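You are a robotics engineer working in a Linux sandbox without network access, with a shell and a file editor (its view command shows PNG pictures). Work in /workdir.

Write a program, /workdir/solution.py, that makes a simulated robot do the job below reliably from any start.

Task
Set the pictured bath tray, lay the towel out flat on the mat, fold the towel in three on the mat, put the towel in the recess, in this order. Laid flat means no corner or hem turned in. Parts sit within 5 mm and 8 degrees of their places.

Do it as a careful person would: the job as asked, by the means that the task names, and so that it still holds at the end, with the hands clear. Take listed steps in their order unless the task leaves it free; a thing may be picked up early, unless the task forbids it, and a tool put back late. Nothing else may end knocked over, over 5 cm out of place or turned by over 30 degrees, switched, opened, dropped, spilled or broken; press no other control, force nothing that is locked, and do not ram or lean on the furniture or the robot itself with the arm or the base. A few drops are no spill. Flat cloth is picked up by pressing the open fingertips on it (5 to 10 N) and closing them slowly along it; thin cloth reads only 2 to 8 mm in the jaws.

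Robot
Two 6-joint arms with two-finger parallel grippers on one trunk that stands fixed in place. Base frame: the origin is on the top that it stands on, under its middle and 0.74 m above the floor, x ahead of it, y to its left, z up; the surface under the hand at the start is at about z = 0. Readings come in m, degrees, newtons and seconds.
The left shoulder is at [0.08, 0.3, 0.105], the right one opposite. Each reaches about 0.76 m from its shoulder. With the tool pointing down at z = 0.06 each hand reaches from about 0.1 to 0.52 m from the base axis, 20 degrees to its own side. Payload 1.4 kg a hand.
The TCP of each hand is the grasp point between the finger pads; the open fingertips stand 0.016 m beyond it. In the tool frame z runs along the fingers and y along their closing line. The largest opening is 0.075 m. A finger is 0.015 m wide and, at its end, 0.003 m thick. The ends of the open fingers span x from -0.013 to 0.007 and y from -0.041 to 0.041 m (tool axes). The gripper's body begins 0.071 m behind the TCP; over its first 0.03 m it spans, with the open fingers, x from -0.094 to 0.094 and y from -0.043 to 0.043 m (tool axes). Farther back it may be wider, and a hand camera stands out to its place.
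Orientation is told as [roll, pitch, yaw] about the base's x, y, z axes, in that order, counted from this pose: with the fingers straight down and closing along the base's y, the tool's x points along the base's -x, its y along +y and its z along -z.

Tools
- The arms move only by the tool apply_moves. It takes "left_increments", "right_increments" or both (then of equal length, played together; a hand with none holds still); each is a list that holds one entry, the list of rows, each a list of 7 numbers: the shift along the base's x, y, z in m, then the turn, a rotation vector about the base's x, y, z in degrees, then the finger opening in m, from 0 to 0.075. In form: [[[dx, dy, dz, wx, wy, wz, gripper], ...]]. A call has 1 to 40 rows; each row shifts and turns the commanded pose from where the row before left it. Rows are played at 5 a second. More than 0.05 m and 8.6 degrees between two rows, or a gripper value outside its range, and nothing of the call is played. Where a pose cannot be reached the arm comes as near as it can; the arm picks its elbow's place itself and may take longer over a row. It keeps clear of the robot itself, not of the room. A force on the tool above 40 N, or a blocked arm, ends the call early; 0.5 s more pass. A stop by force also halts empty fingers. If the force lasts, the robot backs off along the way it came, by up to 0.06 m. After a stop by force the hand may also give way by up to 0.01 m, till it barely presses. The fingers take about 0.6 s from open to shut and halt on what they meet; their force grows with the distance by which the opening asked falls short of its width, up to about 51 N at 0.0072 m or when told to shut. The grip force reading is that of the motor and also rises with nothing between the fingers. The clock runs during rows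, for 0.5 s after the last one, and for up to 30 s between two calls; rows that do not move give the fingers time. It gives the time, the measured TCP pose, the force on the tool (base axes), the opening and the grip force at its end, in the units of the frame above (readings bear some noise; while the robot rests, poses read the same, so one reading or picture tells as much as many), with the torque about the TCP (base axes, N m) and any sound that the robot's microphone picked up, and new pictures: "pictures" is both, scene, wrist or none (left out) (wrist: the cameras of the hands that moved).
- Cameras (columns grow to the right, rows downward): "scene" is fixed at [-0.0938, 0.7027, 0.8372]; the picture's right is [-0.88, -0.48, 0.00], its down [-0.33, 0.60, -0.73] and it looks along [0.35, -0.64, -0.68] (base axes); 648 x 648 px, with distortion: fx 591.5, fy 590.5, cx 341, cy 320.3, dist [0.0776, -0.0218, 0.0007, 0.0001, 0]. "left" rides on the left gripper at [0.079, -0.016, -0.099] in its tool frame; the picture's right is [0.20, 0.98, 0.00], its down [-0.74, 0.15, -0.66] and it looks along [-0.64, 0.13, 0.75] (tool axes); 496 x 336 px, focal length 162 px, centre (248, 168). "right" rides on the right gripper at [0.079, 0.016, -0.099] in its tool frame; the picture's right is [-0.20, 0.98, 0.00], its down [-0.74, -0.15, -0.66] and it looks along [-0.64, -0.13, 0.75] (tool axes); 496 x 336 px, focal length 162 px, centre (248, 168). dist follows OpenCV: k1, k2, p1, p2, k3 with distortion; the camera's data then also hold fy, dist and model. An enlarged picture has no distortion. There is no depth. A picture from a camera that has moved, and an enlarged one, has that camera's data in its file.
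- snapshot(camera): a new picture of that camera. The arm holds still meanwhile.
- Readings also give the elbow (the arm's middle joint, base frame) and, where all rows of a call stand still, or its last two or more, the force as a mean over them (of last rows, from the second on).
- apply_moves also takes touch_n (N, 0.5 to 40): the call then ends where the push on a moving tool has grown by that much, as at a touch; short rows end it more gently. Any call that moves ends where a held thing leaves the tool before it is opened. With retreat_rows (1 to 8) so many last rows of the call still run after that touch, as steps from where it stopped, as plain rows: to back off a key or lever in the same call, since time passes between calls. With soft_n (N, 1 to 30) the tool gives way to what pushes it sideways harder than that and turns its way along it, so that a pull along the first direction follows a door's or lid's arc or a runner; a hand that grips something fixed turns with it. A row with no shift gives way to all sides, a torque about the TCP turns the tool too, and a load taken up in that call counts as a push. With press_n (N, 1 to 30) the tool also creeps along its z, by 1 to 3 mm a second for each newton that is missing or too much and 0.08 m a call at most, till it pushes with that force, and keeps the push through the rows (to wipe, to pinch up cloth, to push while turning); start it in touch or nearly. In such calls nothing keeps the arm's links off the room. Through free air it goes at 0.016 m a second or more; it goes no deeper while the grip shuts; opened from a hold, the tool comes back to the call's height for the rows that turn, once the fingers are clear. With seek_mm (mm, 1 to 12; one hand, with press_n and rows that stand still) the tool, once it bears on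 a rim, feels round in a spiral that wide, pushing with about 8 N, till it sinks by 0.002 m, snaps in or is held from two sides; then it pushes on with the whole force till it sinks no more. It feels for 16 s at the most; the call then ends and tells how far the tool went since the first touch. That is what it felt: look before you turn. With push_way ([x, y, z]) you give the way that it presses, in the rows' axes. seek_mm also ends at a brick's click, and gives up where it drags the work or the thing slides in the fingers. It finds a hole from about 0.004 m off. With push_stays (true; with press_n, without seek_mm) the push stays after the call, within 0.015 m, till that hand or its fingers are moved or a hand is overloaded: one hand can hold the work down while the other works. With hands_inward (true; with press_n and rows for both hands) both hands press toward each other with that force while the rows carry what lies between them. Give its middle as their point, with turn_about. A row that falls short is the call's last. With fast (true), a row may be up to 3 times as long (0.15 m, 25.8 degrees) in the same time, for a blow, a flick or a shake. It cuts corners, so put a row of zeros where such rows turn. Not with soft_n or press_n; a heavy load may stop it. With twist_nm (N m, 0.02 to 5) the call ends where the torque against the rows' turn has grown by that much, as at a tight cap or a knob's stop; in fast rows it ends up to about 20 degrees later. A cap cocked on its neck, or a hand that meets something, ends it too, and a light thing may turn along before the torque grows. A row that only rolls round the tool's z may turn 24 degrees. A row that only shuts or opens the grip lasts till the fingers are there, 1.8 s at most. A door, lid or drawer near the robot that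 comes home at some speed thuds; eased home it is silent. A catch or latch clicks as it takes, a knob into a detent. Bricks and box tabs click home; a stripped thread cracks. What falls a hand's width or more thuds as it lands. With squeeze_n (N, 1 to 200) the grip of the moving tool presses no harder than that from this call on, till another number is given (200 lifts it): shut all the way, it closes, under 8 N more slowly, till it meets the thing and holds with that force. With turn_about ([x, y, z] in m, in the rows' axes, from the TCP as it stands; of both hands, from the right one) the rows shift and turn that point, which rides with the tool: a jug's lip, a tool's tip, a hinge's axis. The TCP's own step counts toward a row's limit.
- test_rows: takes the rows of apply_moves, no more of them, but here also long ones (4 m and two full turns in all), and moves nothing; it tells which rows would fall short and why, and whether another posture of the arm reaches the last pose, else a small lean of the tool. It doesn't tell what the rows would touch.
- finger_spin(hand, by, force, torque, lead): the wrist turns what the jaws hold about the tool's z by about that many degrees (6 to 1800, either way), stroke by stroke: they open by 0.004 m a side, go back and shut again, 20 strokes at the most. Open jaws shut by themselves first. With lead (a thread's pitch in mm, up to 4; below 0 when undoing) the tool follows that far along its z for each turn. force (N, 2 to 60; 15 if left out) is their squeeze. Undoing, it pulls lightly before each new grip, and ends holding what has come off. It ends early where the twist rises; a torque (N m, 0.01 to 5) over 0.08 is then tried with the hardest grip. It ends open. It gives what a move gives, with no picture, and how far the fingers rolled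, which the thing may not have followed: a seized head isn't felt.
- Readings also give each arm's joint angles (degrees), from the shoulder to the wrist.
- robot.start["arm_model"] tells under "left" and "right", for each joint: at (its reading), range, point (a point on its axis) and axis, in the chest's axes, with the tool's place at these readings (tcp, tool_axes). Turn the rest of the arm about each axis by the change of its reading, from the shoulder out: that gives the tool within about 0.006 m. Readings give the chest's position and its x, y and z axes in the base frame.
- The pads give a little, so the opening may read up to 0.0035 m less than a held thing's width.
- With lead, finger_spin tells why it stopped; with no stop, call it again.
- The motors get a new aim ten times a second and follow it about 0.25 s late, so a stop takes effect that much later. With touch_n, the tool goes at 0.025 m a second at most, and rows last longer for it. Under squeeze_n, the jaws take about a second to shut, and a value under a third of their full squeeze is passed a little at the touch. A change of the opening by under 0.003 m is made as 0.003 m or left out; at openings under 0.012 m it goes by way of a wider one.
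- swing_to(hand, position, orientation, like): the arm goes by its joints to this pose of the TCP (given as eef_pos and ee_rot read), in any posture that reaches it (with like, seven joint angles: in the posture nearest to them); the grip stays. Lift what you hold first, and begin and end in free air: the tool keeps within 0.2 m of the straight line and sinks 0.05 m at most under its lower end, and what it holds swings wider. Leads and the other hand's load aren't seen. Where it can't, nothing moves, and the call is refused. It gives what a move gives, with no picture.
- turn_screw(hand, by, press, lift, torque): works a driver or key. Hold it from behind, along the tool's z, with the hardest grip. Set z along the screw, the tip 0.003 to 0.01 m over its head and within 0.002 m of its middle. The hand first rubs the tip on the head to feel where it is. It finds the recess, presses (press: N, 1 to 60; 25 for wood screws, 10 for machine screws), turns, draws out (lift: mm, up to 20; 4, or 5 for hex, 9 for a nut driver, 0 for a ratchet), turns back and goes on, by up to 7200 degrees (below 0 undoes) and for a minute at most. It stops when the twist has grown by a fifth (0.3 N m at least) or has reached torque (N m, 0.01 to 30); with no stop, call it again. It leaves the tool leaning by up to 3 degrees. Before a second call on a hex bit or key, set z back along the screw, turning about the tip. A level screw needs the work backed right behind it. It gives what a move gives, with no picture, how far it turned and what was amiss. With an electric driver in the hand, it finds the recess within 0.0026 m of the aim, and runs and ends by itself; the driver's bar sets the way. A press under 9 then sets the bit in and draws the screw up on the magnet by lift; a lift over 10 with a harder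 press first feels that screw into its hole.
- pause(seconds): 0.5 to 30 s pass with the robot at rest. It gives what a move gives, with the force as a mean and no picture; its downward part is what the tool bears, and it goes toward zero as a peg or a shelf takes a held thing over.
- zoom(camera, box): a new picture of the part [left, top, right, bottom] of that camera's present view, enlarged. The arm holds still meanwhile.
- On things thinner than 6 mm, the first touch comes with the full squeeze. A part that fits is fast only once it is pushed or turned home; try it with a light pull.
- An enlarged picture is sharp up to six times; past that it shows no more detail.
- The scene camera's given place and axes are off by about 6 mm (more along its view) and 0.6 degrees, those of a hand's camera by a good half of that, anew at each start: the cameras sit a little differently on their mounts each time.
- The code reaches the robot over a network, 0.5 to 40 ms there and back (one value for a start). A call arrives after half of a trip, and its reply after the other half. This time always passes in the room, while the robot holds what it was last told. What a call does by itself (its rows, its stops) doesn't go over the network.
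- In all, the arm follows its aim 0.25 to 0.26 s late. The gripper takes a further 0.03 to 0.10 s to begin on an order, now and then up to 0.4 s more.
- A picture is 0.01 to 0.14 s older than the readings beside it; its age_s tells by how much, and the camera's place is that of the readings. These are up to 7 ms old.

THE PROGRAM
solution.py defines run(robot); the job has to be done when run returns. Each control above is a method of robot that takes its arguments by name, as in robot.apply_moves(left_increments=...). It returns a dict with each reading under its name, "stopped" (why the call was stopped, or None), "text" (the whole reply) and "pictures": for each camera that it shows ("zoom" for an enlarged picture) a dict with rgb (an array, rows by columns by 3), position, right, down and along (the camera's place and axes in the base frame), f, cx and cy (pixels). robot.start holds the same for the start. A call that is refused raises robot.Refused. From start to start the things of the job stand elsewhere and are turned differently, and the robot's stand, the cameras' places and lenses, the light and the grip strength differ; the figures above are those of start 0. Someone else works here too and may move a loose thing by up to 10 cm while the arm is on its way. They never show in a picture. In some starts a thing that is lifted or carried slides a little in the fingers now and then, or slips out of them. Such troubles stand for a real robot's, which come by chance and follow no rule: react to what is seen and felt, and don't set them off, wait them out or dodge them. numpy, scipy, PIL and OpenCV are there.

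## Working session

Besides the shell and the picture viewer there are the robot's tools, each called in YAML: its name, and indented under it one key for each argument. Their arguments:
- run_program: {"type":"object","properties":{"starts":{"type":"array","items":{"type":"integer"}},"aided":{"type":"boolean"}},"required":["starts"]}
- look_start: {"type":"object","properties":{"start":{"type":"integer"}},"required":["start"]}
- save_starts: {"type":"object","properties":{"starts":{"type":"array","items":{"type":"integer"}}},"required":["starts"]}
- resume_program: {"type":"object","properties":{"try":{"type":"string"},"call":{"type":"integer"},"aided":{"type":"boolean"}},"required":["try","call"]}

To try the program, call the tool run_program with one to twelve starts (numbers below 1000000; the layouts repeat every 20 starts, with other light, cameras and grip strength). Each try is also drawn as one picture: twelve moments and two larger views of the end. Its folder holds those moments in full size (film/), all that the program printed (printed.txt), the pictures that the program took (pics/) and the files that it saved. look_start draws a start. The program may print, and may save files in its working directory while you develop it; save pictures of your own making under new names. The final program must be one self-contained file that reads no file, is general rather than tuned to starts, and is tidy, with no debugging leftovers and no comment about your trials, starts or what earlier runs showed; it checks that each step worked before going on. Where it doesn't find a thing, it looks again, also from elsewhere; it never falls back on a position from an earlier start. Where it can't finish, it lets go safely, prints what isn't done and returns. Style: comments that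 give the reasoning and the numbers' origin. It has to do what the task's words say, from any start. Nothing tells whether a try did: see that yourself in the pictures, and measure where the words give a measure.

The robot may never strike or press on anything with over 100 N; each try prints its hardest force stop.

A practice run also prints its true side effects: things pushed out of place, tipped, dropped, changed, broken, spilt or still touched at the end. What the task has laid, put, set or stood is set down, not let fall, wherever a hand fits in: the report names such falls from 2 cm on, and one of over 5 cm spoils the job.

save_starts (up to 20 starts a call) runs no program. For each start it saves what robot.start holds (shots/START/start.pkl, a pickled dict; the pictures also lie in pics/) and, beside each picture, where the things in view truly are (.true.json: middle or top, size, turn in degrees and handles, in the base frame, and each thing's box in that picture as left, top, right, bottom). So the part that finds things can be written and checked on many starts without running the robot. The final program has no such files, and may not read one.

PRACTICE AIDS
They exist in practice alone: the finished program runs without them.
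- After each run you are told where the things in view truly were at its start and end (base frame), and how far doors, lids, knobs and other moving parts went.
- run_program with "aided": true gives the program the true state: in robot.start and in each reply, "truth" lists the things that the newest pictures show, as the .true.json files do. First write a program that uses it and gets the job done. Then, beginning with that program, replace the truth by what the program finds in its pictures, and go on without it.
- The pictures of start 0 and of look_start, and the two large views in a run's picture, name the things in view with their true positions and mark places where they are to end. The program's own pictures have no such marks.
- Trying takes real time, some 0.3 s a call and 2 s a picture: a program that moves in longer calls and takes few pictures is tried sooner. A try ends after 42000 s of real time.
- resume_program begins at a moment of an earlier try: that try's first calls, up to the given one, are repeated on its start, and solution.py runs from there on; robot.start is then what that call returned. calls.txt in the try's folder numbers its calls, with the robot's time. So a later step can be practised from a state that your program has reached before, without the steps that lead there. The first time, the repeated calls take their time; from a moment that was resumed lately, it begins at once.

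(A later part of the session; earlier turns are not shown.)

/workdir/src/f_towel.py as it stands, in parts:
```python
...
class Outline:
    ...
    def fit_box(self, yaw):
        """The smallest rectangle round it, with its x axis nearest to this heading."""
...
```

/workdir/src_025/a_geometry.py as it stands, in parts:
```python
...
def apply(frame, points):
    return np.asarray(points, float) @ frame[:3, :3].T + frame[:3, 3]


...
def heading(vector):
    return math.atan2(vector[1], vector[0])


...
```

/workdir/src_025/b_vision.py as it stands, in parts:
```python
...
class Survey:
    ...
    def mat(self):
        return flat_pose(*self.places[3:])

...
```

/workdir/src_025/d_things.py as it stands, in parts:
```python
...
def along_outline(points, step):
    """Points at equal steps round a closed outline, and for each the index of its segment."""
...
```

```bash
cd /workdir; sed -n 1,520p src/f_towel.py
```

```text
# ---------------------------------------------------------------- seeing the towel

TOWEL = 0.295  # its side, as measured on the mat
CLOTH = 0.004  # its thickness
FOLDED = TOWEL / 3 + 2 * CLOTH  # its width when folded in three

# A corner of the outline: its place, its number along the outline, its angle, the ways of
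# the two edges that leave it, and how likely it is a corner of the towel itself.
Corner = collections.namedtuple("Corner", "place index angle edges trust")


class Outline:
    """The towel's outline at height z, from pictures taken from above."""

    CELL, STEP = 0.001, 0.002  # the sizes of the map's cells and of the steps along the outline

    def __init__(self, looks, mat, z):
        """`looks` are pairs of a whole picture and an enlargement of it."""
        self.z, grid = z, table_grid((0.0, 0.8), (-0.4, 0.85), self.CELL) + z * UP
        on_strip = apply(inverse(mat), grid)[..., 0] < -MAT_HALF - 0.005
        blue = np.full(grid.shape[:2], np.nan)
        for views in looks:
            seen = np.full(grid.shape[:2], np.nan)
            for view in views:
                pixels = view.project(grid)
                shown = view.shows(pixels)
                towel, light = (view.sample(pixels, view.looks(look)) for look in (like_towel, lightness))
                # The strip that the robot stands on is as blue as the towel, but darker by a third or more.
                sure = light[shown & ~on_strip & (towel > 0.5)]
                towel *= ~on_strip | (light > (np.median(sure) if len(sure) else 0.0) - 0.22)
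                seen = np.where(shown, towel, seen)
            blue = np.fmin(blue, seen)  # what stands up spreads in each picture, but to different sides
        mask = cv2.morphologyEx((blue > 0.5).astype(np.uint8), cv2.MORPH_OPEN, np.ones((3, 3)))
        mask = cv2.morphologyEx(mask, cv2.MORPH_CLOSE, np.ones((5, 5)))
        patches = cv2.connectedComponents(mask)[1]
        largest = np.bincount(patches[~on_strip & (mask > 0)], minlength=1).argmax()
        contours, _ = cv2.findContours(mask * (patches == largest), cv2.RETR_EXTERNAL, cv2.CHAIN_APPROX_NONE)
        contour = max(contours, key=cv2.contourArea, default=np.zeros((1, 1, 2), np.int32))
        self.area = cv2.contourArea(contour) * self.CELL ** 2
        self.found = self.area > 0.003
        if self.found:
            columns, rows = contour[:, 0].T
            unseen = cv2.dilate(np.isnan(blue).astype(np.uint8), np.ones((7, 7)))
            self.cut = grid[rows, columns][unseen[rows, columns] > 0] * [1, 1, 0]  # where only the sight of it ends
            self.whole = len(self.cut) < 10
            points = ndimage.gaussian_filter1d(grid[rows, columns] * [1, 1, 0], 1.5, axis=0, mode="wrap")
            anticlockwise = np.cross(points, np.roll(points, -1, axis=0))[:, 2].sum() > 0
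            self.points = along_outline(points if anticlockwise else points[::-1], self.STEP)[0]
            moments = cv2.moments(contour)
            self.middle = grid[round(moments["m01"] / moments["m00"]), round(moments["m10"] / moments["m00"])] * [1, 1, 0]
            self.fit_box(heading(mat[:3, 0]))

    def fit_box(self, yaw):
        """The smallest rectangle round it, with its x axis nearest to this heading."""
        turn = wrap(cv2.minAreaRect((1000 * self.points[:, :2]).astype(np.float32))[2] * DEG - yaw, 90 * DEG)
        local = self.points @ rot((yaw + turn) * UP)
        low, high = local.min(axis=0), local.max(axis=0)
        self.box = flat_pose(0, 0, yaw + turn) @ pose((low + high) / 2)
        self.size = (high - low)[:2]
        self.fill = self.area / self.size.prod()
        self.quad = {signs: self.square_corner(signs) for signs in itertools.product((-1, 1), repeat=2)}
        self.blunt = cdist(list(self.quad.values()), self.points).min(axis=1).max()  # a corner turned in shows here
        self.shortest = min(norm(self.quad[x, y] - self.quad[-y, x]) for x, y in self.quad)  # and a wrinkled hem here

    def square_corner(self, signs):
        """Where the two edges meet that run toward a corner of the box, each fitted from 1.5 to 6 cm off."""
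        local = apply(inverse(self.box), self.points)[:, :2] * signs
        tip = local[local.sum(axis=1).argmax()]
        lines = []
        for axis in (0, 1):
            back, aside = (tip - local)[:, 1 - axis], abs(tip - local)[:, axis]
            edge = local[(back > 0.015) & (back < 0.06) & (aside < 0.012 + 0.5 * back)]
            lines.append(np.polyfit(edge[:, 1 - axis], edge[:, axis], 1) if len(edge) > 5 else (0, tip[axis]))
        (a, b), (c, d) = lines
        return apply(self.box, [*(np.linalg.solve([[1, -a], [-c, 1]], [b, d]) * signs), 0])

    def stretch(self, first, count):
        """So many steps of the outline from a point on; backward if negative."""
        return self.points[(first + np.sign(count) * np.arange(abs(count) + 1)) % len(self.points)]

    def corners(self):
        """Where the outline turns outward by more than 50 degrees within 2 cm."""
        back, ahead = (np.roll(self.points, k, axis=0) - self.points for k in (10, -10))
        angles = (np.arctan2(back[:, 1], back[:, 0]) - np.arctan2(ahead[:, 1], ahead[:, 0])) % (2 * math.pi)
        corners = []
        for k in np.flatnonzero((angles == ndimage.minimum_filter1d(angles, 21, mode="wrap")) & (angles < 130 * DEG)):
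            sides = [self.stretch(k, count) for count in (25, -25)]
            edges = [unit(side[17] - side[3]) for side in sides]
            angle = math.acos(edges[0] @ edges[1])
            # A real corner is square with straight hems where it lies flat, and pointed where it curls.
            square = math.exp(-((angle / DEG - 87) / 16) ** 2 - (max(map(bow, sides)) / 0.005) ** 2)
            trust = max(square, np.interp(angle / DEG, (60, 95, 125), (0.65, 0.45, 0.15)))
            seen = cdist([self.points[k]], self.cut).min(initial=1) > 0.006
            corners.append(Corner(self.points[k], k, angle, edges, trust if seen else 0.1))
        return corners

    def hem(self, one, other):
        """The shorter stretch of outline between two corners."""
        return self.stretch(one.index, round(wrap(other.index - one.index, len(self.points))))

    def hem_corner(self, signs):
        """A corner of a towel that lies about square."""
        place = self.quad[signs]
        edges = [unit(self.quad[other] - place) for other in ((-signs[0], signs[1]), (signs[0], -signs[1]))]
        return Corner(place, None, 90 * DEG, edges, 1.0)

    def agrees(self, view):
        """Whether a picture shows the towel's edge about where the outline has it; deep shade hides much of it."""
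        inward = np.cross(UP, np.gradient(self.points, axis=0)) / self.STEP
        inner, outer = (view.project(self.points + side * 0.01 * inward + self.z * UP) for side in (1, -1))
        shown = view.shows(inner) & view.shows(outer) & (view.depth(self.points) > 0.05)
        inside, outside = (view.sample(pixels, view.looks(like_towel))[shown] > 0.5 for pixels in (inner, outer))
        return shown.sum() < 60 or np.mean(inside & ~outside) > 0.25


def bow(points):
    """How far a line of points strays from the straight line between its ends."""
    return abs(np.cross(unit(points[-1] - points[0]), points - points[0])[:, 2]).max()


# ---------------------------------------------------------------- pinching the towel

RIDGE = 0.006  # what a pinched ridge of cloth reads
WIDE_PINCH = 0.048  # surer than PINCH, as it gathers more cloth, but a towel hangs less evenly from it
DOWN = [0, 0, -1]
# Out of the cameras' way, with the hands above all that stands on the table (degrees).
REST = {"left": (-35, -15, 90, 80, 90, 0), "right": (0, -15, 90, 80, 90, 0)}

# A way to pinch: its cost, the spot between the fingertips, the heading of the closing line,
# the opening, and how steeply the closing line rises along its heading.
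Pinch = collections.namedtuple("Pinch", "cost spot closing opening slope", defaults=[0.0])


def corner_pinches(corner, toward, opening):
    """Ways to pinch a corner, the hem toward this place being the one that is to be held.

    Flat cloth buckles best when the fingers close along a hem; a curled point is gripped across."""
    hem, side = sorted(corner.edges, key=lambda edge: -edge @ (toward - corner.place))
    if corner.angle < 68 * DEG:
        middle = unit(hem + side)
        spot = corner.place + np.clip(0.012 / math.tan(corner.angle / 2), 0.022, 0.036) * opening / PINCH * middle
        return [Pinch(0.0, spot, heading(middle) + 90 * DEG, opening), Pinch(0.9, spot, heading(middle), opening)]
    return [Pinch(cost, corner.place + (opening / 2 + 0.005) * along + 0.015 * other, heading(along), opening)
            for cost, along, other in ((0.0, hem, side), (0.5, side, hem))]


def yaw_of(tool):
    """The yaw of a tool whose closing line is about level."""
    return heading(tool[:3, 1]) - 90 * DEG


def upright(tool, z, shift=0.0):
    """The tool with its fingers straight down, and their tips shifted and at this height."""
    return tips_at((tips_of(tool) + shift) * [1, 1, 0] + z * UP, tool_axes(yaw_of(tool)))


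class ClothHands:
    """Both hands' ways of looking at cloth, pinching it, carrying it and letting it go.

    A plan is {arm: (pose, pinch)}. A stage is {arm: pose}, and stages are passed in their order."""

    def __init__(self, rig):
        self.rig, self.mat = rig, rig.survey.mat
        self.arms = self.left, self.right = rig.arms
        self.sides = {self.left: 1, self.right: -1}
        self.expected = apply(self.mat, [0, 2 * MAT_HALF, 0])  # where to look first: beside the mat
        self.misses, self.doubted = 0, False
        self.last, self.failed = [], []  # the poses of the last pinch, and of those that led to trouble

    @property
    def opening(self):
        """The opening for pinching up a corner; each miss changes it."""
        return PINCH if self.misses % 2 == 0 else WIDE_PINCH

    def rest(self, arm):
        return np.radians(REST[arm.name])

    def floor(self, place):
        """The height of what the cloth lies on at a place."""
        local = apply(inverse(self.rig.survey.tray), place)[:2]
        if (abs(local - [0, RECESS_Y]) < RECESS_HALF - 0.008).all():
            return RECESS_FLOOR
        return TRAY_TOP if (abs(local) < TRAY_HALF + 0.005).all() else 0.0

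    def look(self, z=CLOTH):
        """The towel's outline. It looks again from other sides while a part is hidden, and elsewhere if it sees none."""
        rig, arm = self.rig, self.left
        places = [apply(self.mat, place) for place in ([0, 0, 0], [0, 0.45, 0], [0, -0.25, 0], [-0.15, 0.2, 0], [0.1, 0.6, 0])]
        covers = [apply(rig.survey.tray, CARD), *(thing.corners() for thing in rig.room.things.values())]
        looks, rim = [], rectangle((0, 0), (0.17, 0.17), 0.0, 0.085, 0.0)[:, :3]
        for _ in range(10):
            try:
                if abs(self.right.q - self.rest(self.right)).max() > 3 * DEG:
                    rig.travel(self.right, self.rest(self.right))
                view = rig.look_at(arm, self.expected + rim, 0.42, 85 * DEG, [view for view, _ in looks])
            except Trouble as trouble:
                self.recover(trouble)
                continue
            looks.append([each.without(covers) for each in (view, rig.look_closer(arm, view, self.expected + 1.15 * rim))])
            outline = Outline(looks, rig.survey.mat, z)
            if outline.found:
                self.expected = outline.middle
                if outline.whole or len(looks) == 3:
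                    note('TOWEL', view.fitted, len(looks), outline.whole, round(outline.area / TOWEL ** 2, 3), 'size', outline.size, 'fill', round(outline.fill, 3), 'blunt', round(outline.blunt, 4), 'short', round(outline.shortest, 3), 'at', outline.box[:2, 3], round(heading(outline.box[:3, 0]) / DEG), towel_truth(rig))
                    return outline
            elif places:
                self.expected, looks = places.pop(0), []
        raise Trouble("the towel was not found")

    # -- planning

    def gap(self, arm, q, width, beside=None):
        """The arm's clearance from all but the table; the other arm rests unless told otherwise."""
        beside = self.rest(self.rig.other(arm)) if beside is None else beside
        return self.rig.gap(arm, q, width, beside=beside, near=("table",))

    def pinch_poses(self, arm, pinches):
        """(cost, pose, pinch) for the ways in which an arm can do these pinches, the cheapest first.

        Both fingertips must bear on the table, so the hand leans only about its closing line.
        On the tray's rim they could grip the tray through the cloth."""
        options, pinches = [], [pinch for pinch in pinches if self.floor(pinch.spot) < TRAY_TOP]
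        for pinch, side, off in itertools.product(pinches, (-90, 90), (0, -12, 12, -24, 24)):
            for tilt in sorted(range(-44, 45, 4), key=abs):
                axes = tool_axes(pinch.closing + (side + off) * DEG, tilt * DEG)
                axes = rot(pinch.slope * level(pinch.closing - 90 * DEG)) @ axes
                tool = pose(pinch.spot + self.floor(pinch.spot) * UP - axes @ bearing_edge(tilt * DEG), axes)
                low, high = (arm.solve(shifted(tool, z * UP), 5 * DEG) for z in (-0.01, 0.03))
                if low is not None and high is not None and min(arm.own_gap(q, pinch.opening) for q in (low, high)) > 0.003:
                    if self.gap(arm, arm.solve(tool, 0.0), pinch.opening) > 0:
                        repeats = sum(norm((tool - old)[:3] * [1, 1, 1, 10]) < 0.4 for old in self.failed)
                        cost = pinch.cost + abs(off) / 30 + (tilt / 35) ** 2 + strain(arm, low) / 2 + repeats
                        options.append((cost, tool, pinch))
                    break
        return sorted(options, key=lambda option: option[0])

    def clear(self, stages):
        """Whether the arms reach all these stages, and keep clear of the room and of each other there."""
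        for stage in stages:
            postures = {arm: leaning(arm, tool, strict=True) for arm, tool in stage.items()}
            if any(q is None for q in postures.values()):
                return False
            if any(self.gap(arm, q, PINCH, postures.get(self.rig.other(arm))) < 0 for arm, q in postures.items()):
                return False
        return True

    def plan(self, pinches, judge):
        """The cheapest way for the hands to do one of their pinches {arm: pinches} and go on from there.

        judge(tools) gives the cost of going on, and its stages. Returns cost and plan, or infinity and None."""
        ranked = []
        for options in itertools.product(*(self.pinch_poses(arm, pinches[arm])[:12] for arm in pinches)):
            tools = {arm: option[1] for arm, option in zip(pinches, options)}
            cost, later = judge(tools)
            hovers = {arm: shifted(tool, 0.1 * UP) for arm, tool in tools.items()}
            ranked.append((cost + sum(option[0] for option in options), options, [tools, hovers, *later[::-1]]))
< truncated lines 259-280 >
...s planned. Returns the hands' poses."""
        rig, tools = self.rig, {arm: tool for arm, (tool, _) in plan.items()}
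        self.last = list(tools.values())
        note('pinch', {a.name: (p.spot[:2], round(yaw_of(T) / DEG), round(math.acos(-T[2, 2]) / DEG), p.cost, p.opening) for a, (T, p) in plan.items()})
        rig.travel_together({arm: leaning(arm, shifted(tools[arm], 0.1 * UP)) if arm in plan else self.rest(arm)
                             for arm in self.arms})
        rig.set_grip({arm: pinch.opening for arm, (_, pinch) in plan.items()})
        # A fresh overview has just confirmed a towel that was doubted, so it is not doubted twice running.
        self.doubted = not any([outline.agrees(rig.look(arm)) for arm in plan]) and not self.doubted
        if self.doubted:
            self.last = []
            raise Trouble("the towel is no longer where it was")
        rig.sweep({arm: [shifted(tool, 0.03 * UP)] for arm, tool in tools.items()})
        low = {arm: shifted(tool, (outline.z + 0.007) * UP) for arm, tool in tools.items()}
        rig.slide(low)
        rig.settle(low, 0.002)
        rig.move({arm: [] for arm in plan}, rest=9, press_n=7, push_way=DOWN)
        state(rig, 'pressed')
        self.stroke(self.giving_way(tools, {arm: pinch.opening - RIDGE for arm, (_, pinch) in plan.items()}),
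                    {arm: np.linspace(0.8, 0, 5) * pinch.opening for arm, (_, pinch) in plan.items()},
                    squeeze_n=200, press_n=7, push_way=DOWN)
        state(rig, 'shut')
        self.check_hold(plan)
        held = {arm: tips_at(tips_of(arm.hand()), tool[:3, :3]) for arm, tool in tools.items()}
        self.unload(plan)
        state(rig, 'unloaded')
        return held

    def unload(self, arms):
        """Pressing leaves the command some 2 cm under the table; only a move that ends in free air shows how far."""
        self.rig.sweep({arm: [shifted(arm.hand(), 0.03 * UP)] for arm in arms}, 0.02)

    def check_hold(self, arms):
        if min(arm.width for arm in arms) < 0.0015:
            self.misses += 1
            raise Trouble("the fingers have no hold on the towel")

    def haul(self, stages, step=0.025):
        """Pass the stages with the cloth in the fingers."""
        self.rig.sweep({arm: [stage[arm] for stage in stages] for arm in stages[0]}, step)
        self.check_hold(stages[0])

    def release(self, plan, stage, smooth=False):
        """Let go at this stage, giving the cloth back the room that the pinch took, and rise.

        To smooth it, the fingers bear on it lightly as they open, which undoes the pinch's ridge."""
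        rig, press = self.rig, {"press_n": 4, "push_way": DOWN} if smooth else {}
        rig.settle({arm: arm.hand(leaning(arm, tool)) for arm, tool in stage.items()}, 0.002 if smooth else 0.005)
        if smooth:
            rig.move({arm: [] for arm in plan}, rest=4, **press)
        state(rig, 'down')
        widths = {arm: np.linspace(RIDGE, pinch.opening + 0.005 * smooth, 6)[1:] for arm, (_, pinch) in plan.items()}
        self.stroke(self.giving_way({arm: arm.hand() for arm in plan}, {arm: RIDGE - widths[arm][-1] for arm in plan}),
                    widths, **press)
        state(rig, 'released')
        if smooth:
            self.unload(plan)
        self.rise(plan)

    def rise(self, arms):
        self.rig.sweep({arm: [shifted(arm.hand(), (z - tips_of(arm.hand())[2]) * UP) for z in (0.07, 0.12)] for arm in arms})

    def recover(self, trouble):
        print(f"Trying again: {trouble}.")
        note('TROUBLE', trouble)
        self.failed, self.last = self.failed[-6:] + self.last, []
        self.let_go()

    def let_go(self):
        """Put down whatever cloth is still held, open the fingers and raise the hands."""
        holding = [arm for arm in self.arms if arm.grip < RIDGE and arm.width > 0.0015]
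        for arms in (holding, holding[:1], holding[1:]):  # together if that can be done
            lows = {arm: self.floor(tips_of(arm.hand())) + 0.015 for arm in arms}
            lows = {arm: [upright(arm.hand(), z)] for arm, z in lows.items() if tips_of(arm.hand())[2] > z + 0.012}
            if lows:
                with excused():
                    self.rig.sweep(lows, 0.025)
        for arm in self.arms:
            if tips_of(arm.hand())[2] < 0.11 or arm in holding:
                with excused():
                    self.rig.set_grip({arm: max(arm.grip, PINCH)}, rest=1)
                    self.unload([arm])
                    self.rise([arm])


# ---------------------------------------------------------------- spreading, folding and carrying

FOLDING_HEIGHT = 0.022  # of the fingertips over the cloth while a fold rolls on, so that the held hem clears it


class TowelHandler(ClothHands):
    """Spreads the towel, folds it and carries it to the recess, judging each step by its outline."""

    def __init__(self, rig):
        super().__init__(rig)
        # Some of the room that the mat leaves round the towel is used to bring it where both arms reach
        # best; there is little to spare between the card at the far side, the left arm's foot and the tray.
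        self.target = self.mat @ pose(np.clip(apply(inverse(self.mat), [0.352, 0.06, 0]), [-0.01, -0.008, 0], [0.004, 0.01, 0]))

    def drag(self, outline, routes):
        """Pull the towel by a corner along the first possible route (places on the mat), so that it unrolls."""
        for route in routes:
            stops = apply(self.mat, [[x, y, 0.04] for x, y in route])
            way, options = unit((stops[-1] - outline.middle) * [1, 1, 0]), []

            def stages(tools, stops=stops):
                (arm, tool), = tools.items()
                keys = [upright(tool, 0.1 if self.floor(tips_of(tool)) else 0.04)]
                for stop in stops:
                    bearing = arm.bearing(stop)
                    keys.append(tips_at(stop, tool_axes(bearing + np.clip(wrap(yaw_of(tool) - bearing), -1.3, 1.3))))
                return [{arm: key} for key in (*keys, upright(keys[-1], 0.008))]

            for corner, arm in itertools.product(outline.corners(), self.arms):
                lead = unit(corner.place - outline.middle) @ way
                options.append((2.5 * (1 - corner.trust) + 3 * (1 - lead) + (arm is self.right), corner, arm))
            best = (math.inf, None)
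            for cost, corner, arm in sorted(options, key=lambda option: option[0]):
                if cost < best[0] and self.sides[arm] * apply(inverse(self.mat), corner.place)[1] > -0.2:
                    extra, plan = self.plan({arm: corner_pinches(corner, outline.middle, self.opening)},
                                            lambda tools: (0, stages(tools)))
                    best = min(best, (cost + extra, plan), key=lambda entry: entry[0])
            if best[1]:
                keys = stages(self.pinch(best[1], outline))
                self.haul(keys[:1])
                self.haul(keys[1:])
                self.release(best[1], keys[-1], smooth=True)
                self.expected = stops[-1] * [1, 1, 0] - 0.17 * way
                return
        raise Trouble("no corner of the towel is in reach")

    def lay_stages(self, tools, side, span, insets, hang=0.1, reach=TOWEL / 2):
        """From the pinch up into the air (three stages), to a place `hang` short of the target's middle,
        and down to a hem that lies `reach` beyond it on this side (1: far). Insets tell how far
        inside its corner each hand holds.

        The hands are well under way when the free hem touches down, or it would be tucked under. They
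        sink on an arc within the cloth's length, and tow it only at the end, which draws it smooth."""
        across = tips_of(tools[self.left]) - tips_of(tools[self.right])
        turn = wrap(heading(self.target[:3, 1]) - heading(across))
        # A short span leaves it open on which side the rest hangs, so it keeps away from the tray.
        middle = (insets[self.right][1] - insets[self.left][1]) / 2 + max((TOWEL - span) / 2 - 0.04, 0)
        start, touch = -side * hang, TOWEL - np.mean([inset[0] for inset in insets.values()])
        keys, twist = {}, 0.0
        for arm in self.arms:
            yaw = np.clip(wrap(yaw_of(tools[arm]) + turn), *sorted(self.sides[arm] * np.radians([-100, 50])))
            twist += abs(wrap(yaw_of(tools[arm]) + turn - yaw))
            end = side * (reach - insets[arm][0])
            profile = [(-side * 0.085, 0.34)] + [(start + share * (end - start), touch + z) for share, z in (
                (0, 0.04), (0, 0.012), (0.12, -0.008), (0.34, -0.05), (0.57, -0.105), (0.76, -0.165), (0.91, -0.22))]
            keys[arm] = [upright(tools[arm], 0.05)] + [
                tips_at(apply(self.target, [x, middle + self.sides[arm] * span / 2, z]), tool_axes(yaw))
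                for x, z in (*profile, (end, 0.015), (end, 0.007))]
        centre = sum(tips_of(key) for arm in self.arms for key in keys[arm][:2]) / 4
        for arm in self.arms:  # halfway up, the hem has made half of its turn
            place = centre + self.sides[arm] * span / 2 * level(heading(across) + turn / 2)
            keys[arm].insert(1, tips_at(place, between(*keys[arm][:2], 0.5)[:3, :3]))
        return [dict(zip(self.arms, poses)) for poses in zip(*keys.values())], twist

    def plan_lay(self, outline, preferred):
        """The best pair of corners by which to hang the towel up and lay it out, or None."""
        corners, pairs = outline.corners(), []
        for one, other in itertools.permutations(corners, 2):
            across, hem = one.place - other.place, outline.hem(one, other)
            if not 0.13 < norm(across) < TOWEL + 0.03 or across @ self.target[:3, 1] < -0.2 * norm(across):
                continue
            # Neighbouring corners are a hem's length apart along the outline, and no other lies between.
            worth = one.trust * other.trust * np.interp(norm(across), (0.13, 0.29), (0.35, 1))
            worth *= np.interp(len(hem) * outline.STEP, (0.2, 0.285, 0.34, 0.5), (0.5, 1, 1, 0.35))
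            for corner in corners:
                if cdist([corner.place], hem[5:-5]).min() == 0:
                    worth *= 1 - 0.7 * corner.trust
            taut = bow(hem) < 0.012 and norm(across) > TOWEL - 0.015
            side = 1 if np.cross(across, outline.middle - one.place)[2] > 0 else -1
            cost = -2 * math.log(worth) - taut - 1.5 * (side == preferred)
            pairs.append((cost, one, other, side, taut))
        best = (math.inf, None)
        for cost, one, other, side, taut in sorted(pairs, key=lambda pair: pair[0])[:8]:
            def judge(tools, side=side):
                span = norm(tips_of(tools[self.left]) - tips_of(tools[self.right])) - 0.02
                stages, twist = self.lay_stages(tools, side, span, dict.fromkeys(self.arms, (0.015, 0)))
                return 1.5 * twist, stages

            if cost < best[0]:
                extra, plan = self.plan({self.left: corner_pinches(one, other.place, self.opening),
                                         self.right: corner_pinches(other, one.place, self.opening)}, judge)
                note('  pair', one.place[:2], round(one.angle / DEG), round(one.trust, 2), other.place[:2], round(other.angle / DEG), round(other.trust, 2), side, taut, round(cost, 1), round(extra, 1))
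                if cost + 0.6 * extra < best[0]:
                    best = (cost + 0.6 * extra, (plan, {self.left: one.place, self.right: other.place}, side, taut))
        return best[1]

    def lay(self, outline, plan, corners, side, taut):
        """Hang the towel up by two corners, so that its folds fall out, and lay it out on the mat."""
        along, insets = unit(corners[self.left] - corners[self.right]), {}
        for arm, (tool, pinch) in plan.items():  # the cloth leaves the pinch at the inner finger
            ways = np.array([side * np.cross(UP, along), -self.sides[arm] * along])
            inset = ways @ (pinch.spot - corners[arm]) + (pinch.opening - RIDGE) / 2 * abs(ways @ tool[:3, 1])
            insets[arm] = np.clip(inset, 0.01, 0.045)
        tools = self.pinch(plan, outline)
        span = norm(tips_of(tools[self.left]) - tips_of(tools[self.right]))
        stages, _ = self.lay_stages(tools, side, span, insets)
        self.haul(stages[:1])
        self.haul(stages[1:3], 0.03)
        state(self.rig, 'up')
        if not taut:  # the left hand pulls lightly till the hem between the hands is straight
            self.rig.move({self.left: []}, rest=20, press_n=2.5, push_way=self.target[:3, 1].tolist())
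            state(self.rig, 'taut')
            self.check_hold(plan)
            span = norm(tips_of(self.left.hand()) - tips_of(self.right.hand())) - 0.004
        # The longer the way, the smoother it lies; on the far side it has to hang clear of the card.
        for hang in np.arange(0.175 if side > 0 else 0.145, 0.099, -0.015):
            if self.clear(self.lay_stages(tools, side, span, insets, hang)[0][3:6]):
                break
        for reach in TOWEL / 2 + np.array([0.024, 0.012, 0.0]):
            stages, _ = self.lay_stages(tools, side, span, insets, hang, reach)
            if self.clear(stages[-2:]):
                break
        note('span', round(span, 3), taut, side, round(reach, 3), 'hang', round(hang, 3))
        self.haul(stages[3:4])
        self.rig.move({arm: [] for arm in plan}, rest=6)  # till it hangs still
        peek(self.rig, 'hang')
        self.haul(stages[4:5])
        self.haul(stages[5:])
        self.release(plan, stages[-1], smooth=True)
        self.expected = self.target[:3, 3]

    def plan_tow(self, outline, tucked):
        """A plan to draw a nearly flat towel smooth and square onto the target, and its stages; or None.

        It is towed by the hem that has more room before it. Pleats take up as much of the run as the
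        towel falls short, a tucked hem twice as much, and 12 mm more set the other hem moving."""
        side = -1 if apply(inverse(self.target), outline.middle)[0] > 0 else 1
        corners = {arm: outline.hem_corner((side, self.sides[arm])) for arm in self.arms}
        hem = (corners[self.left].place + corners[self.right].place) / 2
        local = {arm: apply(inverse(self.target), corner.place) for arm, corner in corners.items()}
        ahead = max(side * place[0] for place in local.values())
        line = max(TOWEL / 2, ahead + (1 + tucked) * max(TOWEL - outline.size[0], 0) + 0.012)
        line = min(line, MAT_HALF - 0.008 - side * apply(inverse(self.mat), self.target[:3, 3])[0])
        slack = np.clip(TOWEL - 0.006 - norm(local[self.left] - local[self.right]), 0, 0.03)
        pinches = {arm: [pinch._replace(cost=pinch.cost + cost) for cost, opening in ((0, WIDE_PINCH), (0.8, PINCH))
                         for pinch in corner_pinches(corner, hem, opening)] for arm, corner in corners.items()}
```

```bash
cd /workdir; sed -n 256,283p src/f_towel.py; echo ......; sed -n 520,778p src/f_towel.py
```

```text
            cost, later = judge(tools)
            hovers = {arm: shifted(tool, 0.1 * UP) for arm, tool in tools.items()}
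            ranked.append((cost + sum(option[0] for option in options), options, [tools, hovers, *later[::-1]]))
        for cost, options, stages in sorted(ranked, key=lambda entry: entry[0])[:40]:
            if self.clear(stages):
                return cost, {arm: option[1:] for arm, option in zip(pinches, options)}
        return math.inf, None

    # -- doing

    @staticmethod
    def giving_way(tools, gathered):
        """How far each of two hands has to shift as it closes, so that its inner finger stays put."""
        middle = np.mean([tips_of(tool) for tool in tools.values()], axis=0)
        return {arm: gathered[arm] / 2 * (unit(middle - tips_of(tool)) @ tool[:3, 1]) * tool[:3, 1]
                for arm, tool in tools.items()}

    def stroke(self, shifts, widths, **options):
        """Work the fingers through these openings {arm: five of them} while the hands shift."""
        paths = {arm: [straight(arm, shifted(arm.hand(), shift))(share) for share in np.linspace(0.2, 1, 5)]
                 for arm, shift in shifts.items()}
        self.rig.move({arm: [q for q in path if q is not None] for arm, path in paths.items()}, widths, **options)

    def pinch(self, plan, outline):
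        """Pinch up the cloth as planned. Returns the hands' poses."""
        rig, tools = self.rig, {arm: tool for arm, (tool, _) in plan.items()}
        self.last = list(tools.values())
        note('pinch', {a.name: (p.spot[:2], round(yaw_of(T) / DEG), round(math.acos(-T[2, 2]) / DEG), p.cost, p.opening) for a, (T, p) in plan.items()})
......
                         for pinch in corner_pinches(corner, hem, opening)] for arm, corner in corners.items()}
        for end in np.arange(line, ahead + 0.004, -0.012)[:3]:
            # The rest of the cloth follows a sideways pull only as far as it is also drawn along.
            aside = np.clip(-(local[self.left] + local[self.right])[1] / 2, *(end - ahead) * np.array([-0.4, 0.4]))
            shifts = {arm: self.target[:3, :3] @ [side * end - place[0], aside + self.sides[arm] * slack / 2, 0]
                      for arm, place in local.items()}

            def stages(tools, shifts=shifts):
                return [{arm: upright(tool, z, share * shifts[arm]) for arm, tool in tools.items()}
                        for share, z in ((0, 0.02), (0.7, 0.025), (1, 0.015), (1, 0.007))]

            _, plan = self.plan(pinches, lambda tools: (0, stages(tools)))
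            if plan:
                note('tow', side, tucked, {a.name: s[:2] for a, s in shifts.items()}, round(slack, 3))
                return plan, stages
        return None

    def tow(self, outline, plan, stages):
        keys = stages(self.pinch(plan, outline))
        self.haul(keys, 0.012)
        self.release(plan, keys[-1], smooth=True)

    def lies_square(self, outline):
        """Whether the outline is about the whole square, with every corner out, in line with the mat."""
        aside = abs(apply(inverse(self.rig.survey.mat), outline.points)[:, 1]).max()
        askew = abs(wrap(heading(outline.box[:3, 0]) - heading(self.mat[:3, 0])))
        return outline.area > 0.84 * TOWEL ** 2 and outline.blunt < 0.008 and aside < MAT_HALF and askew < 12 * DEG

    @staticmethod
    def is_smooth(outline):
        """Whether nothing is turned in, and there is no more than a ripple.

        The least that stays turned in is about 25 mm: that takes 8 % off the area, or 10 mm off a corner."""
        return outline.area > 0.955 * TOWEL ** 2 and outline.shortest > TOWEL - 0.023 and outline.blunt < 0.007

    def is_flat(self, outline):
        on_mat = inside_rectangle(outline.points, self.rig.survey.places[3:], np.full(2, MAT_HALF)).min() > 0
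        return on_mat and self.lies_square(outline) and self.is_smooth(outline)

    def spread(self):
        """Work the towel till it lies flat on the mat, with both hems in reach. Returns its outline."""
        sides, areas, tows = [], [], 0  # the lays since the last drag, and the tows since the last lay
        for rounds_left in range(24, -1, -1):
            outline = self.look()
            if self.is_flat(outline) and all(self.plan_fold(outline, side, 0.092)[0] for side in (1, -1)):
                return outline
            if rounds_left == 0:
                raise Trouble("the towel could not be laid out flat")
            aside = apply(inverse(self.target), outline.middle)[1]
            away = norm(outline.middle - self.target[:3, 3]) > 0.17
            stuck = len(areas) >= 3 and outline.area < 1.03 * max(areas[-3:-1]) and outline.area < 0.85 * TOWEL ** 2
            square, smooth = self.lies_square(outline), self.is_smooth(outline)
            # The hem that hung freely has its true corners out, so it is taken next. But if a square
            # towel is short, that hem is likely tucked, and the other one gets a second turn.
            preferred = -1 if not sides else sides[-1] if square and sides[-2:] != 2 * sides[-1:] else -sides[-1]
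            try:
                if square and tows < 2 + 2 * smooth and (tow := self.plan_tow(outline, tows == 1 and not smooth)):
                    tows += 1
                    self.tow(outline, *tow)
                elif not away and not stuck and (lay := self.plan_lay(outline, preferred)):
                    sides, areas, tows = [*sides, lay[2]], [*areas, outline.area], 0
                    self.lay(outline, *lay)
                else:
                    # Coming along the mat's diagonal, the towel trails with its sides along the mat's.
                    s, sides, areas = np.sign(aside), [], []
                    onto = [[(-0.06, 0.06 * s), (0.115, -0.135 * s)], [(0, -0.12 * s)], [(0, -0.04 * s)]]
                    self.drag(outline, onto if away else [[(-0.03, 0.42)], [(0.08, 0.25)]])
            except Trouble as trouble:
                self.recover(trouble)

    # -- folding and carrying

    def plan_fold(self, outline, side, flap):
        """A plan to turn the far (1) or near (-1) hem over so that a flap of this width is folded in,
        and its stages; the last one only makes sure that the hands can go 5 cm farther.

        The fingers close across the hem, the outer one starting just off it: that stands the hem up
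        between them, whereas a ridge along it would fall back as a pleat."""
        way = -side * outline.box[:3, 0]
        corners = {arm: outline.quad[side, self.sides[arm]] for arm in self.arms}
        hem = sum(corners.values()) / 2

        def stages(tools):
            # An arc round the fold, whose radius is about the cloth that the fingers leave free.
            end = 2 * flap - 0.068
            profile = [(flap - 0.052, 0.031), (flap - 0.031, 0.05), (flap - 0.003, 0.058),
                       ((flap + end) / 2 + 0.005, 0.045), (end, FOLDING_HEIGHT), (end + 0.05, FOLDING_HEIGHT)]
            return [{arm: upright(tool, outline.z + z, (gone - (tips_of(tool) - corners[arm]) @ way) * way)
                     for arm, tool in tools.items()} for gone, z in profile]

        inward = (WIDE_PINCH / 2 - 0.008) * way
        pinches = {arm: [Pinch(cost, corner + inset * unit(hem - corner) + inward, heading(way), WIDE_PINCH)
                         for cost, inset in ((0.0, 0.021), (0.7, 0.038))] for arm, corner in corners.items()}
        return self.plan(pinches, lambda tools: (0, stages(tools)))[1], stages

    def width_beside(self, arm, outline):
        """How wide the towel is now at this hand's end of the fold, or NaN."""
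        view, half = self.rig.look(arm), outline.size / 2
        grid = table_grid((-half[0] - 0.035, half[0] + 0.035), (half[1] - 0.07, half[1] - 0.01), 0.001)
        grid = apply(outline.box, grid[:, ::3] * [1, self.sides[arm], 1] + outline.z * UP)
        pixels = view.project(grid)
        shown = view.shows(pixels) & (apply(inverse(self.mat), grid)[..., 0] > -MAT_HALF)
        blue = ndimage.binary_opening(shown & (view.sample(pixels, view.looks(like_towel)) > 0.5), np.ones((4, 2)))
        ends = []
        for lines, seen in ((blue, shown), (blue[::-1], shown[::-1])):
            first = lines.argmax(axis=0)  # an end counts where the mat shows just beyond it
            sure = (first >= 3) & seen[first - 3, np.arange(len(first))]
            ends.append(np.median(first[sure]) if sure.sum() > 3 else math.nan)
        return 0.001 * (len(grid) - sum(ends))

    def turn_over(self, outline, side, width):
        """Take a hem over the towel till that is only so wide.

        The fingers hold some 40 mm of cloth, and the pinch and the bend take up an uncertain
        amount. So the hands stop short, and go on by what their cameras measure."""
        way = -side * outline.box[:3, 0]
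        plan, stages = self.plan_fold(outline, side, outline.size[0] - width)
        if plan is None:
            raise Trouble("the hem to be folded is out of reach")
        note('fold', side, round(outline.size[0], 3), round(width, 3))
        *keys, _ = stages(self.pinch(plan, outline))
        self.haul(keys, 0.02)
        stage, gone = keys[-1], np.zeros(2)
        aim = width - (0.003 if side > 0 else 0.007)  # a fold round two layers widens more as it is let go
        for _ in range(4):
            widths = np.array([self.width_beside(arm, outline) for arm in plan])
            note('  widths', widths, 'gone', gone, [(tips_of(a.hand()) * 1000).round() for a in plan])
            # The fold rolls on by half the hands' way; a camera that sees nothing goes by the other.
            steps = 1.8 * (np.where(np.isnan(widths), widths[::-1], widths) - aim)
            steps = np.clip(np.where(np.isnan(steps), 0.025 - gone, steps), 0, np.minimum(0.04, 0.075 - gone))
            if steps.max() < 0.006:
                break
            stage, gone = {arm: shifted(stage[arm], step * way) for arm, step in zip(plan, steps)}, gone + steps
            self.haul([stage], 0.012)
        peek(self.rig, 'folded')
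        # The hem stands upright between the fingers. As they open, the rear one stays behind it, and then tips it over.
        low = {arm: shifted(tool, ((0.012 if side > 0 else 0.014) - FOLDING_HEIGHT) * UP) for arm, tool in stage.items()}
        self.rig.sweep({arm: [tool] for arm, tool in low.items()}, 0.012)
        self.rig.settle({arm: arm.hand(leaning(arm, tool)) for arm, tool in low.items()}, 0.003)
        state(self.rig, 'down')
        self.stroke(dict.fromkeys(plan, (PINCH - RIDGE) / 2 * way), dict.fromkeys(plan, np.linspace(RIDGE, PINCH, 6)[1:]))
        self.rig.sweep({arm: [shifted(tool, ((PINCH - RIDGE) / 2 + 0.02) * way)] for arm, tool in low.items()}, 0.012)
        state(self.rig, 'released')
        peek(self.rig, 'opened')
        self.rise(plan)

    def fold(self, outline, tolerance):
        """Fold the far third in and the near third over it. Returns the outline."""
        for side, layers in ((1, 2), (-1, 3)):
            # Folds vary by 8 mm. The first flap is aimed that much short of a third, as the second fold
            # has to go round its hem, and a long one would leave too little for the second flap.
            before = outline.size[0]
            width = 0.207 if side > 0 else max(TOWEL - before + 0.004, before / 2 + 0.003)
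            for _ in range(4):
                try:
                    self.turn_over(outline, side, width)
                except Trouble as trouble:
                    self.recover(trouble)
                outline = self.look(layers * CLOTH)
                if abs(outline.size[0] - before) > 0.012 or outline.fill < 0.93:  # else it is untouched
                    break
            if not (self.is_strip(outline, 0.202, tolerance + 0.006) if side > 0 else self.is_strip(outline, FOLDED, tolerance)):
                raise Trouble("a fold did not come out straight")
        return outline

    @staticmethod
    def is_strip(outline, width, tolerance):
        """Whether the outline is a neat rectangle of the towel's length and of this width."""
        length = outline.size.max()
        return (abs(length - TOWEL - 0.004) < 1.5 * tolerance and abs(outline.area / TOWEL - width + 0.003) < tolerance
                and outline.size.min() < width + 1.5 * tolerance)

    def end_pinches(self, arm, box, outline):
        """Ways for a hand to pinch its end of the folded towel, whose length lies along the box's y axis.

        The outer finger starts off the end and lower than the inner one, to gather all the layers."""
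        return [Pinch(cost, apply(box, [0, self.sides[arm] * (outline.size.max() / 2 - inset), 0]),
                      heading(-self.sides[arm] * box[:3, 1]), 0.045, 12 * DEG) for cost, inset in ((0, 0.012), (0.5, 0.018))]

    def make_room(self, outline):
        """Draw the folded towel lengthwise toward the mat's middle, so that a finger fits behind its other end."""
        arm = self.left if apply(inverse(self.mat), outline.middle)[1] < 0 else self.right
        way = self.sides[arm] * outline.box[:3, 1]

        def stages(tools):
            return [{arm: upright(tools[arm], z, gone * way)} for gone, z in ((0, 0.02), (0.025, 0.02), (0.025, 0.012))]

        _, plan = self.plan({arm: self.end_pinches(arm, outline.box, outline)}, lambda tools: (0, stages(tools)))
        if plan is None or outline.size[0] > outline.size[1]:
            raise Trouble("the folded towel is out of reach")
        note('make room', arm.name)
        keys = stages(self.pinch(plan, outline))
        self.haul(keys, 0.012)
        self.release(plan, keys[-1])

    def carry(self, outline):
        """Take the folded towel by both ends and lay it lengthwise into the recess, or first make room for that."""
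        rig, best = self.rig, (math.inf, None, None)
        lengthwise = 0 if outline.size[1] > outline.size[0] else 90
        for spin, turn in itertools.product((lengthwise, lengthwise + 180), (90, -90)):
            box, goal = outline.box @ flat_pose(0, 0, spin * DEG), rig.survey.tray @ flat_pose(0, RECESS_Y + 0.003, turn * DEG)
            if box[1, 1] < -0.5 or box[:3, 1] @ goal[:3, 1] < -0.5:  # the arms would cross
                continue
            pinches = {arm: self.end_pinches(arm, box, outline) for arm in self.arms}

            def stages(tools, box=box, goal=goal):
                heights = [(0, 0.05), *((share, 0.085) for share in np.linspace(0.1, 1, 6)), (1, 0.05), (1, RECESS_FLOOR + 0.012)]
                return [{arm: between(box, goal, share) @ inverse(box) @ upright(tool, z) for arm, tool in tools.items()}
                        for share, z in heights]

            cost, plan = self.plan(pinches, lambda tools: (0, stages(tools)))
            if plan:  # hands that need not lean at the end lay it down the best
                ends = stages({arm: tool for arm, (tool, _) in plan.items()})[-1]
                cost += sum((1 + arm.hand(leaning(arm, end))[2, 2]) * 8 for arm, end in ends.items())
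                note('  carry', turn, round(cost, 1))
                best = min(best, (cost, plan, stages), key=lambda entry: entry[0])
        _, plan, stages = best
        if plan is None:
            return self.make_room(outline)
        keys = stages(self.pinch(plan, outline))
        self.haul(keys[:1], 0.015)
        peek(rig, 'lifted')
        self.haul(keys[1:-1])
        for arm in plan:
            rig.look(arm)  # the tray's edges correct the arm's model for this posture
        self.haul(keys[-1:], 0.012)
        self.release(plan, keys[-1])
        self.expected = apply(rig.survey.tray, [0, RECESS_Y, 0])

    def in_recess(self, outline):
        local = apply(inverse(self.rig.survey.tray), outline.points)[:, :2]
        return (abs(local - [0, RECESS_Y]) < RECESS_HALF + 0.001).all()

    def stow(self, outline, tolerance):
        """Carry the folded towel till it lies in the recess, and still lies folded there."""
        for _ in range(5):
            try:
                self.carry(outline)
            except Trouble as trouble:
                self.recover(trouble)
            outline = self.look(self.floor(self.expected) + 3 * CLOTH)
            if not self.is_strip(outline, FOLDED, tolerance + 0.004):
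                raise Trouble("the folds have come apart")
            if self.in_recess(outline):
                return
        raise Trouble("the towel does not go into the recess")

    def work(self):
        """All three steps; where one comes out badly, the towel is spread out anew, and judged a little less strictly."""
        for tolerance in (0.012, 0.014, 0.018):
            outline = self.spread()
            note('FLAT')
            try:
                outline = self.fold(outline, tolerance)
                note('FOLDED')
                return self.stow(outline, tolerance)
            except Trouble as trouble:
                self.recover(trouble)
        raise Trouble("the towel could not be folded and put into the recess")
```

```bash
cd /workdir; cat src/g_main.py; cat dev/e7.py; cat dev/dry.py; cat dev/fakecloth.py; cat dev/rec.py
```

```text
# ---------------------------------------------------------------- the job

def attempt(step, *arguments, tries=1):
    """Run a step, again if it fails, and tell whether it was done. A useless picture can also break a fit."""
    for _ in range(tries):
        try:
            step(*arguments)
            return True
        except (Trouble, ValueError, cv2.error) as trouble:
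            print(f"Trouble: {trouble}.")
            note('FAILED', traceback.format_exc() if not isinstance(trouble, Trouble) else trouble)
    return False


def calibrate_over(rig, arm, frame, x_range, y_range):
    """Calibrate an arm over a patch of tray or mat, with the other one out of the way."""
    rig.travel(rig.other(arm), np.radians(REST[rig.other(arm).name]))
    calibrate(rig, arm, apply(frame, table_grid(x_range, y_range, 0.09).reshape(-1, 3)))


def set_tray(setter):
    """Put the parts in, in the card's order, till a look over the tray shows them all in place."""
    for _ in range(3):
        attempt(setter.review)
        missing = setter.missing()
        if not missing:
            return
        for thing in missing:
            if not attempt(setter.put, thing):
                setter.free_hand()


def run(robot):
    rig = Rig(robot)
    if not attempt(find_workplace, rig, tries=2):
        print("Not done: anything, as tray and mat were not found.")
        return
    setter, handler = TraySetter(rig), TowelHandler(rig)
    attempt(calibrate_over, rig, setter.arm, rig.survey.tray, (-0.14, 0.15), (-0.09, 0.1), tries=2)
    set_tray(setter)
    note('TRAY DONE', setter.placed)
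    attempt(calibrate_over, rig, rig.other(setter.arm), rig.survey.mat, (-0.18, 0.19), (-0.25, 0), tries=2)
    towel_done = attempt(handler.work)
    handler.let_go()
    note('TOWEL DONE', towel_done)
    attempt(rig.travel, rig.left, np.radians(REST["left"]))
    set_tray(setter)  # the hands have passed close by the parts since
    for arm in rig.arms:
        attempt(rig.travel, arm, np.radians(REST[arm.name]))
    undone = [f"the {thing.name} is not in its place" for thing in setter.missing()]
    undone += [] if towel_done else ["the towel does not lie folded in the recess"]
    print("Not done: " + "; ".join(undone) + "." if undone else "The tray is set and the folded towel lies in its recess.")
def run(robot):
    lay=layout(robot);robot=Rec(robot);note(lay);CAP[0]=800
    try:
        rig=Rig(robot);find_workplace(rig)
        calibrate_over(rig, rig.right, rig.survey.tray, (-0.14, 0.15), (-0.09, 0.1))
        calibrate_over(rig, rig.left, rig.survey.mat, (-0.18, 0.19), (-0.25, 0))
        TowelHandler(rig).work();print('done')
    except TimeUp: print('time up')
    except Exception: note(traceback.format_exc());print(traceback.format_exc()[-100:])
    print(round(CLOCK[0]))
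    save_log()
from fake import *
import lib
# dry run: python3 dry.py layout exp.py
i=int(sys.argv[1]);G=globals();G.update({k:v for k,v in vars(lib).items() if not k.startswith('__')});G=vars(lib)
G['KEYS']=[np.r_[start(k)['left_eef_pos'],start(k)['right_eef_pos'],start(k)['pictures']['scene']['position']] for k in range(20)]
exec(open('/workdir/dev/rec.py').read(),G)
for f in sys.argv[2:]: exec(compile(open(f).read(),f,'exec'),G)
T=truth0(i);rec=np.array(T['recess']['top'][:2])
G['find_rectangle']=lambda v,l,h,z:np.r_[rec+([0,-.049] if z else [.005,.271]),0]
Survey.locate=lambda s,v,a,q:(v.frame,True)
os.chdir('/tmp');t=time.process_time();G['run'](Fake(i));print('\n'.join(G['NOTES']));print('cpu',time.process_time()-t)
_O=Outline
class Outline(_O):
    n=0
    def __init__(s,looks,mat,z):
        Outline.n+=1;k=min(Outline.n,7)-1;s.z=z
        P=[[[.1,.55],[-.05,.5],[-.08,.33],[.07,.3]],[[.14,.17],[-.1,.19],[-.12,-.06],[.12,-.12]],[[.17,.14],[-.10,.14],[-.10,-.155],[.17,-.155]],
           [[.14,.14],[-.155,.14],[-.155,-.155],[.14,-.155]],[[.045,.14],[-.155,.14],[-.155,-.155],[.045,-.155]],[[.045,.14],[-.059,.14],[-.059,-.155],[.045,-.155]],
           [[.145,-.22],[-.152,-.22],[-.152,-.325],[.145,-.325]]][k]
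        P=apply(mat,np.c_[P,np.zeros(4)]);s.points=along_outline(P,s.STEP)[0];s.area=cv2.contourArea((P[:,:2]).astype(np.float32));s.found=s.whole=True;s.cut=np.zeros((0,3));s.middle=P.mean(0);s.fit_box(heading(mat[:3,0]))
    def agrees(s,v): return True
# ---------------- dev harness
import pickle,time,traceback
np.set_printoptions(precision=3,suppress=True,linewidth=170)
LOG=[];TRUTH={};NOTES=[];T0=time.time();CLOCK=[0.0]
class Rec:
    def __init__(s,r):
        s.r=r;s.start=r.start;s.Refused=r.Refused;s.n=0
        s.keep('start',{},r.start)
    def keep(s,name,kw,rep):
        for t in rep.get('truth') or []: TRUTH[t['name']]=dict(t,seen=len(LOG))
        CLOCK[0]=rep.get('time_s',CLOCK[0])
        d={k:v for k,v in rep.items() if k!='pictures'}
        d['pictures']={c:dict(p,rgb=cv2.imencode('.jpg',np.asarray(p['rgb'])[...,::-1],[cv2.IMWRITE_JPEG_QUALITY,96,cv2.IMWRITE_JPEG_SAMPLING_FACTOR,cv2.IMWRITE_JPEG_SAMPLING_FACTOR_444])[1].tobytes()) for c,p in (rep.get('pictures') or {}).items()}
        LOG.append((name,kw,d,time.time()-T0))
    def __getattr__(s,name):
        def call(**kw):
            if CLOCK[0]>CAP[0]: raise TimeUp()
            rep=getattr(s.r,name)(**kw);s.keep(name,kw,rep);return rep
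        return call
def note(*a):
    line=f'[{len(LOG)-1} {CLOCK[0]:.0f}s] '+' '.join(str(x) for x in a);NOTES.append(line)
def save_log(extra=None):
    pickle.dump(dict(log=LOG,extra=extra),open('log.pkl','wb'));open('notes.txt','w').write('\n'.join(NOTES)+'\n')
def layout(robot):
    p=np.r_[robot.start['left_eef_pos'],robot.start['right_eef_pos'],robot.start['pictures']['scene']['position']]
    return int(np.argmin(np.abs(np.array(KEYS)-p).sum(axis=1)))
NAMES={'mouthwash':'mouthwash bottle','lotion':'lotion bottle','bath oil':'bath oil bottle','tub':'cotton bud tub','lid':'tub lid','dish':'soap dish','soap':'soap bar'}
def to_survey(rig):
    rec=TRUTH['recess'];return rig.survey.tray@inverse(flat_pose(rec['top'][0],rec['top'][1],(rec['yaw']+90)*DEG)@pose([0,-RECESS_Y,0]))
def err(rig,thing,frame):
    t=TRUTH.get(NAMES[thing.name])
    if not t or 'recess' not in TRUTH: return '?'
    e=(apply(frame,thing.height/2*UP)-apply(to_survey(rig),t['centre']))*1000
    return f"err({e[0]:.0f},{e[1]:.0f},{e[2]:.0f}) tilt {math.acos(min(1,frame[2,2]))/DEG:.0f}/{t['tilt']}"+('' if thing.round else f" yaw {wrap(heading(frame[:3,0])-heading(to_survey(rig)[:3,0])-t['yaw']*DEG,math.pi)/DEG:.0f}")+(f" old{len(LOG)-1-t['seen']}" if len(LOG)-1-t['seen']>2 else '')
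CAP=[1300]
class TimeUp(BaseException): pass
_print=print
def print(*a):
    if not str(a[0]).startswith(('Trying','Trouble')): _print(*a)
def towel_truth(rig):
    t=TRUTH.get('towel')
    if not t or 'recess' not in TRUTH: return ''
    return f"| open {t['lies_open']} top {t['top_z']} "+' '.join('(%.0f,%.0f,%.0f)'%tuple(c*1000) for c in apply(to_survey(rig),t['own_corners']))
def state(rig,t):
    r=LOG[-1][2]
    note(t,*[f"{a.name[0]}: tip{(tips_of(a.hand())*1000).round()} F{r.get(a.name+'_ft_force')} w{a.width}" for a in rig.arms if a.grip<.07 and a.grip!=AJAR])
def peek(rig,tag):
    p=rig.robot.start['pictures']['scene'];v=View(p,camera_pose(p));c=sum(tips_of(a.hand()) for a in rig.arms)/2;c[2]/=2
    u=v.project(c);h=min(324,max(54,.24*p['f']/v.depth(c)));u=np.clip(u,h,648-h)
    rig.robot.zoom(camera='scene',box=[int(u[0]-h),int(u[1]-h),int(u[0]+h),int(u[1]+h)]);note('PEEK',tag)
    if tag in('folded','opened','lifted'):
        a=rig.right;rig.look_closer(a,View(rig.robot.start['pictures'][a.name],a.camera()),tips_of(a.hand())+.06*BALL)
```

```bash
cd /workdir/dev; cat > fakecloth2.py <<'EOF'
# dry run: towel folded too near the tray, then moved
_O=Outline
class Outline(_O):
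    n=0
    def __init__(s,looks,mat,z):
        Outline.n+=1;k=min(Outline.n,5)-1;s.z=z
        d=-.022
        P=[[[.14,.14],[-.155,.14],[-.155,-.155],[.14,-.155]],[[.045,.14],[-.155,.14],[-.155,-.155],[.045,-.155]],
           [[.045,.14+d],[-.059,.14+d],[-.059,-.155+d],[.045,-.155+d]],[[.045,.165+d],[-.059,.165+d],[-.059,-.13+d],[.045,-.13+d]],
           [[.145,-.22],[-.152,-.22],[-.152,-.325],[.145,-.325]]][k]
        P=apply(mat,np.c_[P,np.zeros(4)]);s.points=along_outline(P,s.STEP)[0];s.area=cv2.contourArea((P[:,:2]).astype(np.float32));s.found=s.whole=True;s.cut=np.zeros((0,3));s.middle=P.mean(0);s.fit_box(heading(mat[:3,0]))
    def agrees(s,v): return True
EOF
(timeout 500 python3 dry.py 9 /workdir/dev/e7.py /workdir/dev/fakecloth.py > /tmp/o9.txt 2>&1 &) ; timeout 500 python3 dry.py 13 /workdir/dev/e7.py /workdir/dev/fakecloth2.py > /tmp/o13.txt 2>&1; sleep 20; for f in /tmp/o9.txt /tmp/o13.txt; do grep -E "done|TROUBLE|Error|Trace|FLAT|FOLDED|make room|carry|fold |cpu|tow " $f | cut -c1-160; echo; done
```

```text
done
[63 117s] tow -1 False {'left': array([-0.056, -0.001]), 'right': array([-0.056, -0.001])} 0.0
[81 147s] FLAT
[81 147s] fold 1 0.295 0.207
[105 175s] fold -1 0.2 0.103
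[132 205s] FOLDED
[132 205s]   carry -90 1.6
cpu 15.953795615999999

done
[22 44s] FLAT
[22 44s] fold 1 0.295 0.207
[46 75s] fold -1 0.2 0.103
[81 110s] FOLDED
[81 110s] make room left
[95 132s]   carry -90 1.9
cpu 11.904546917
```

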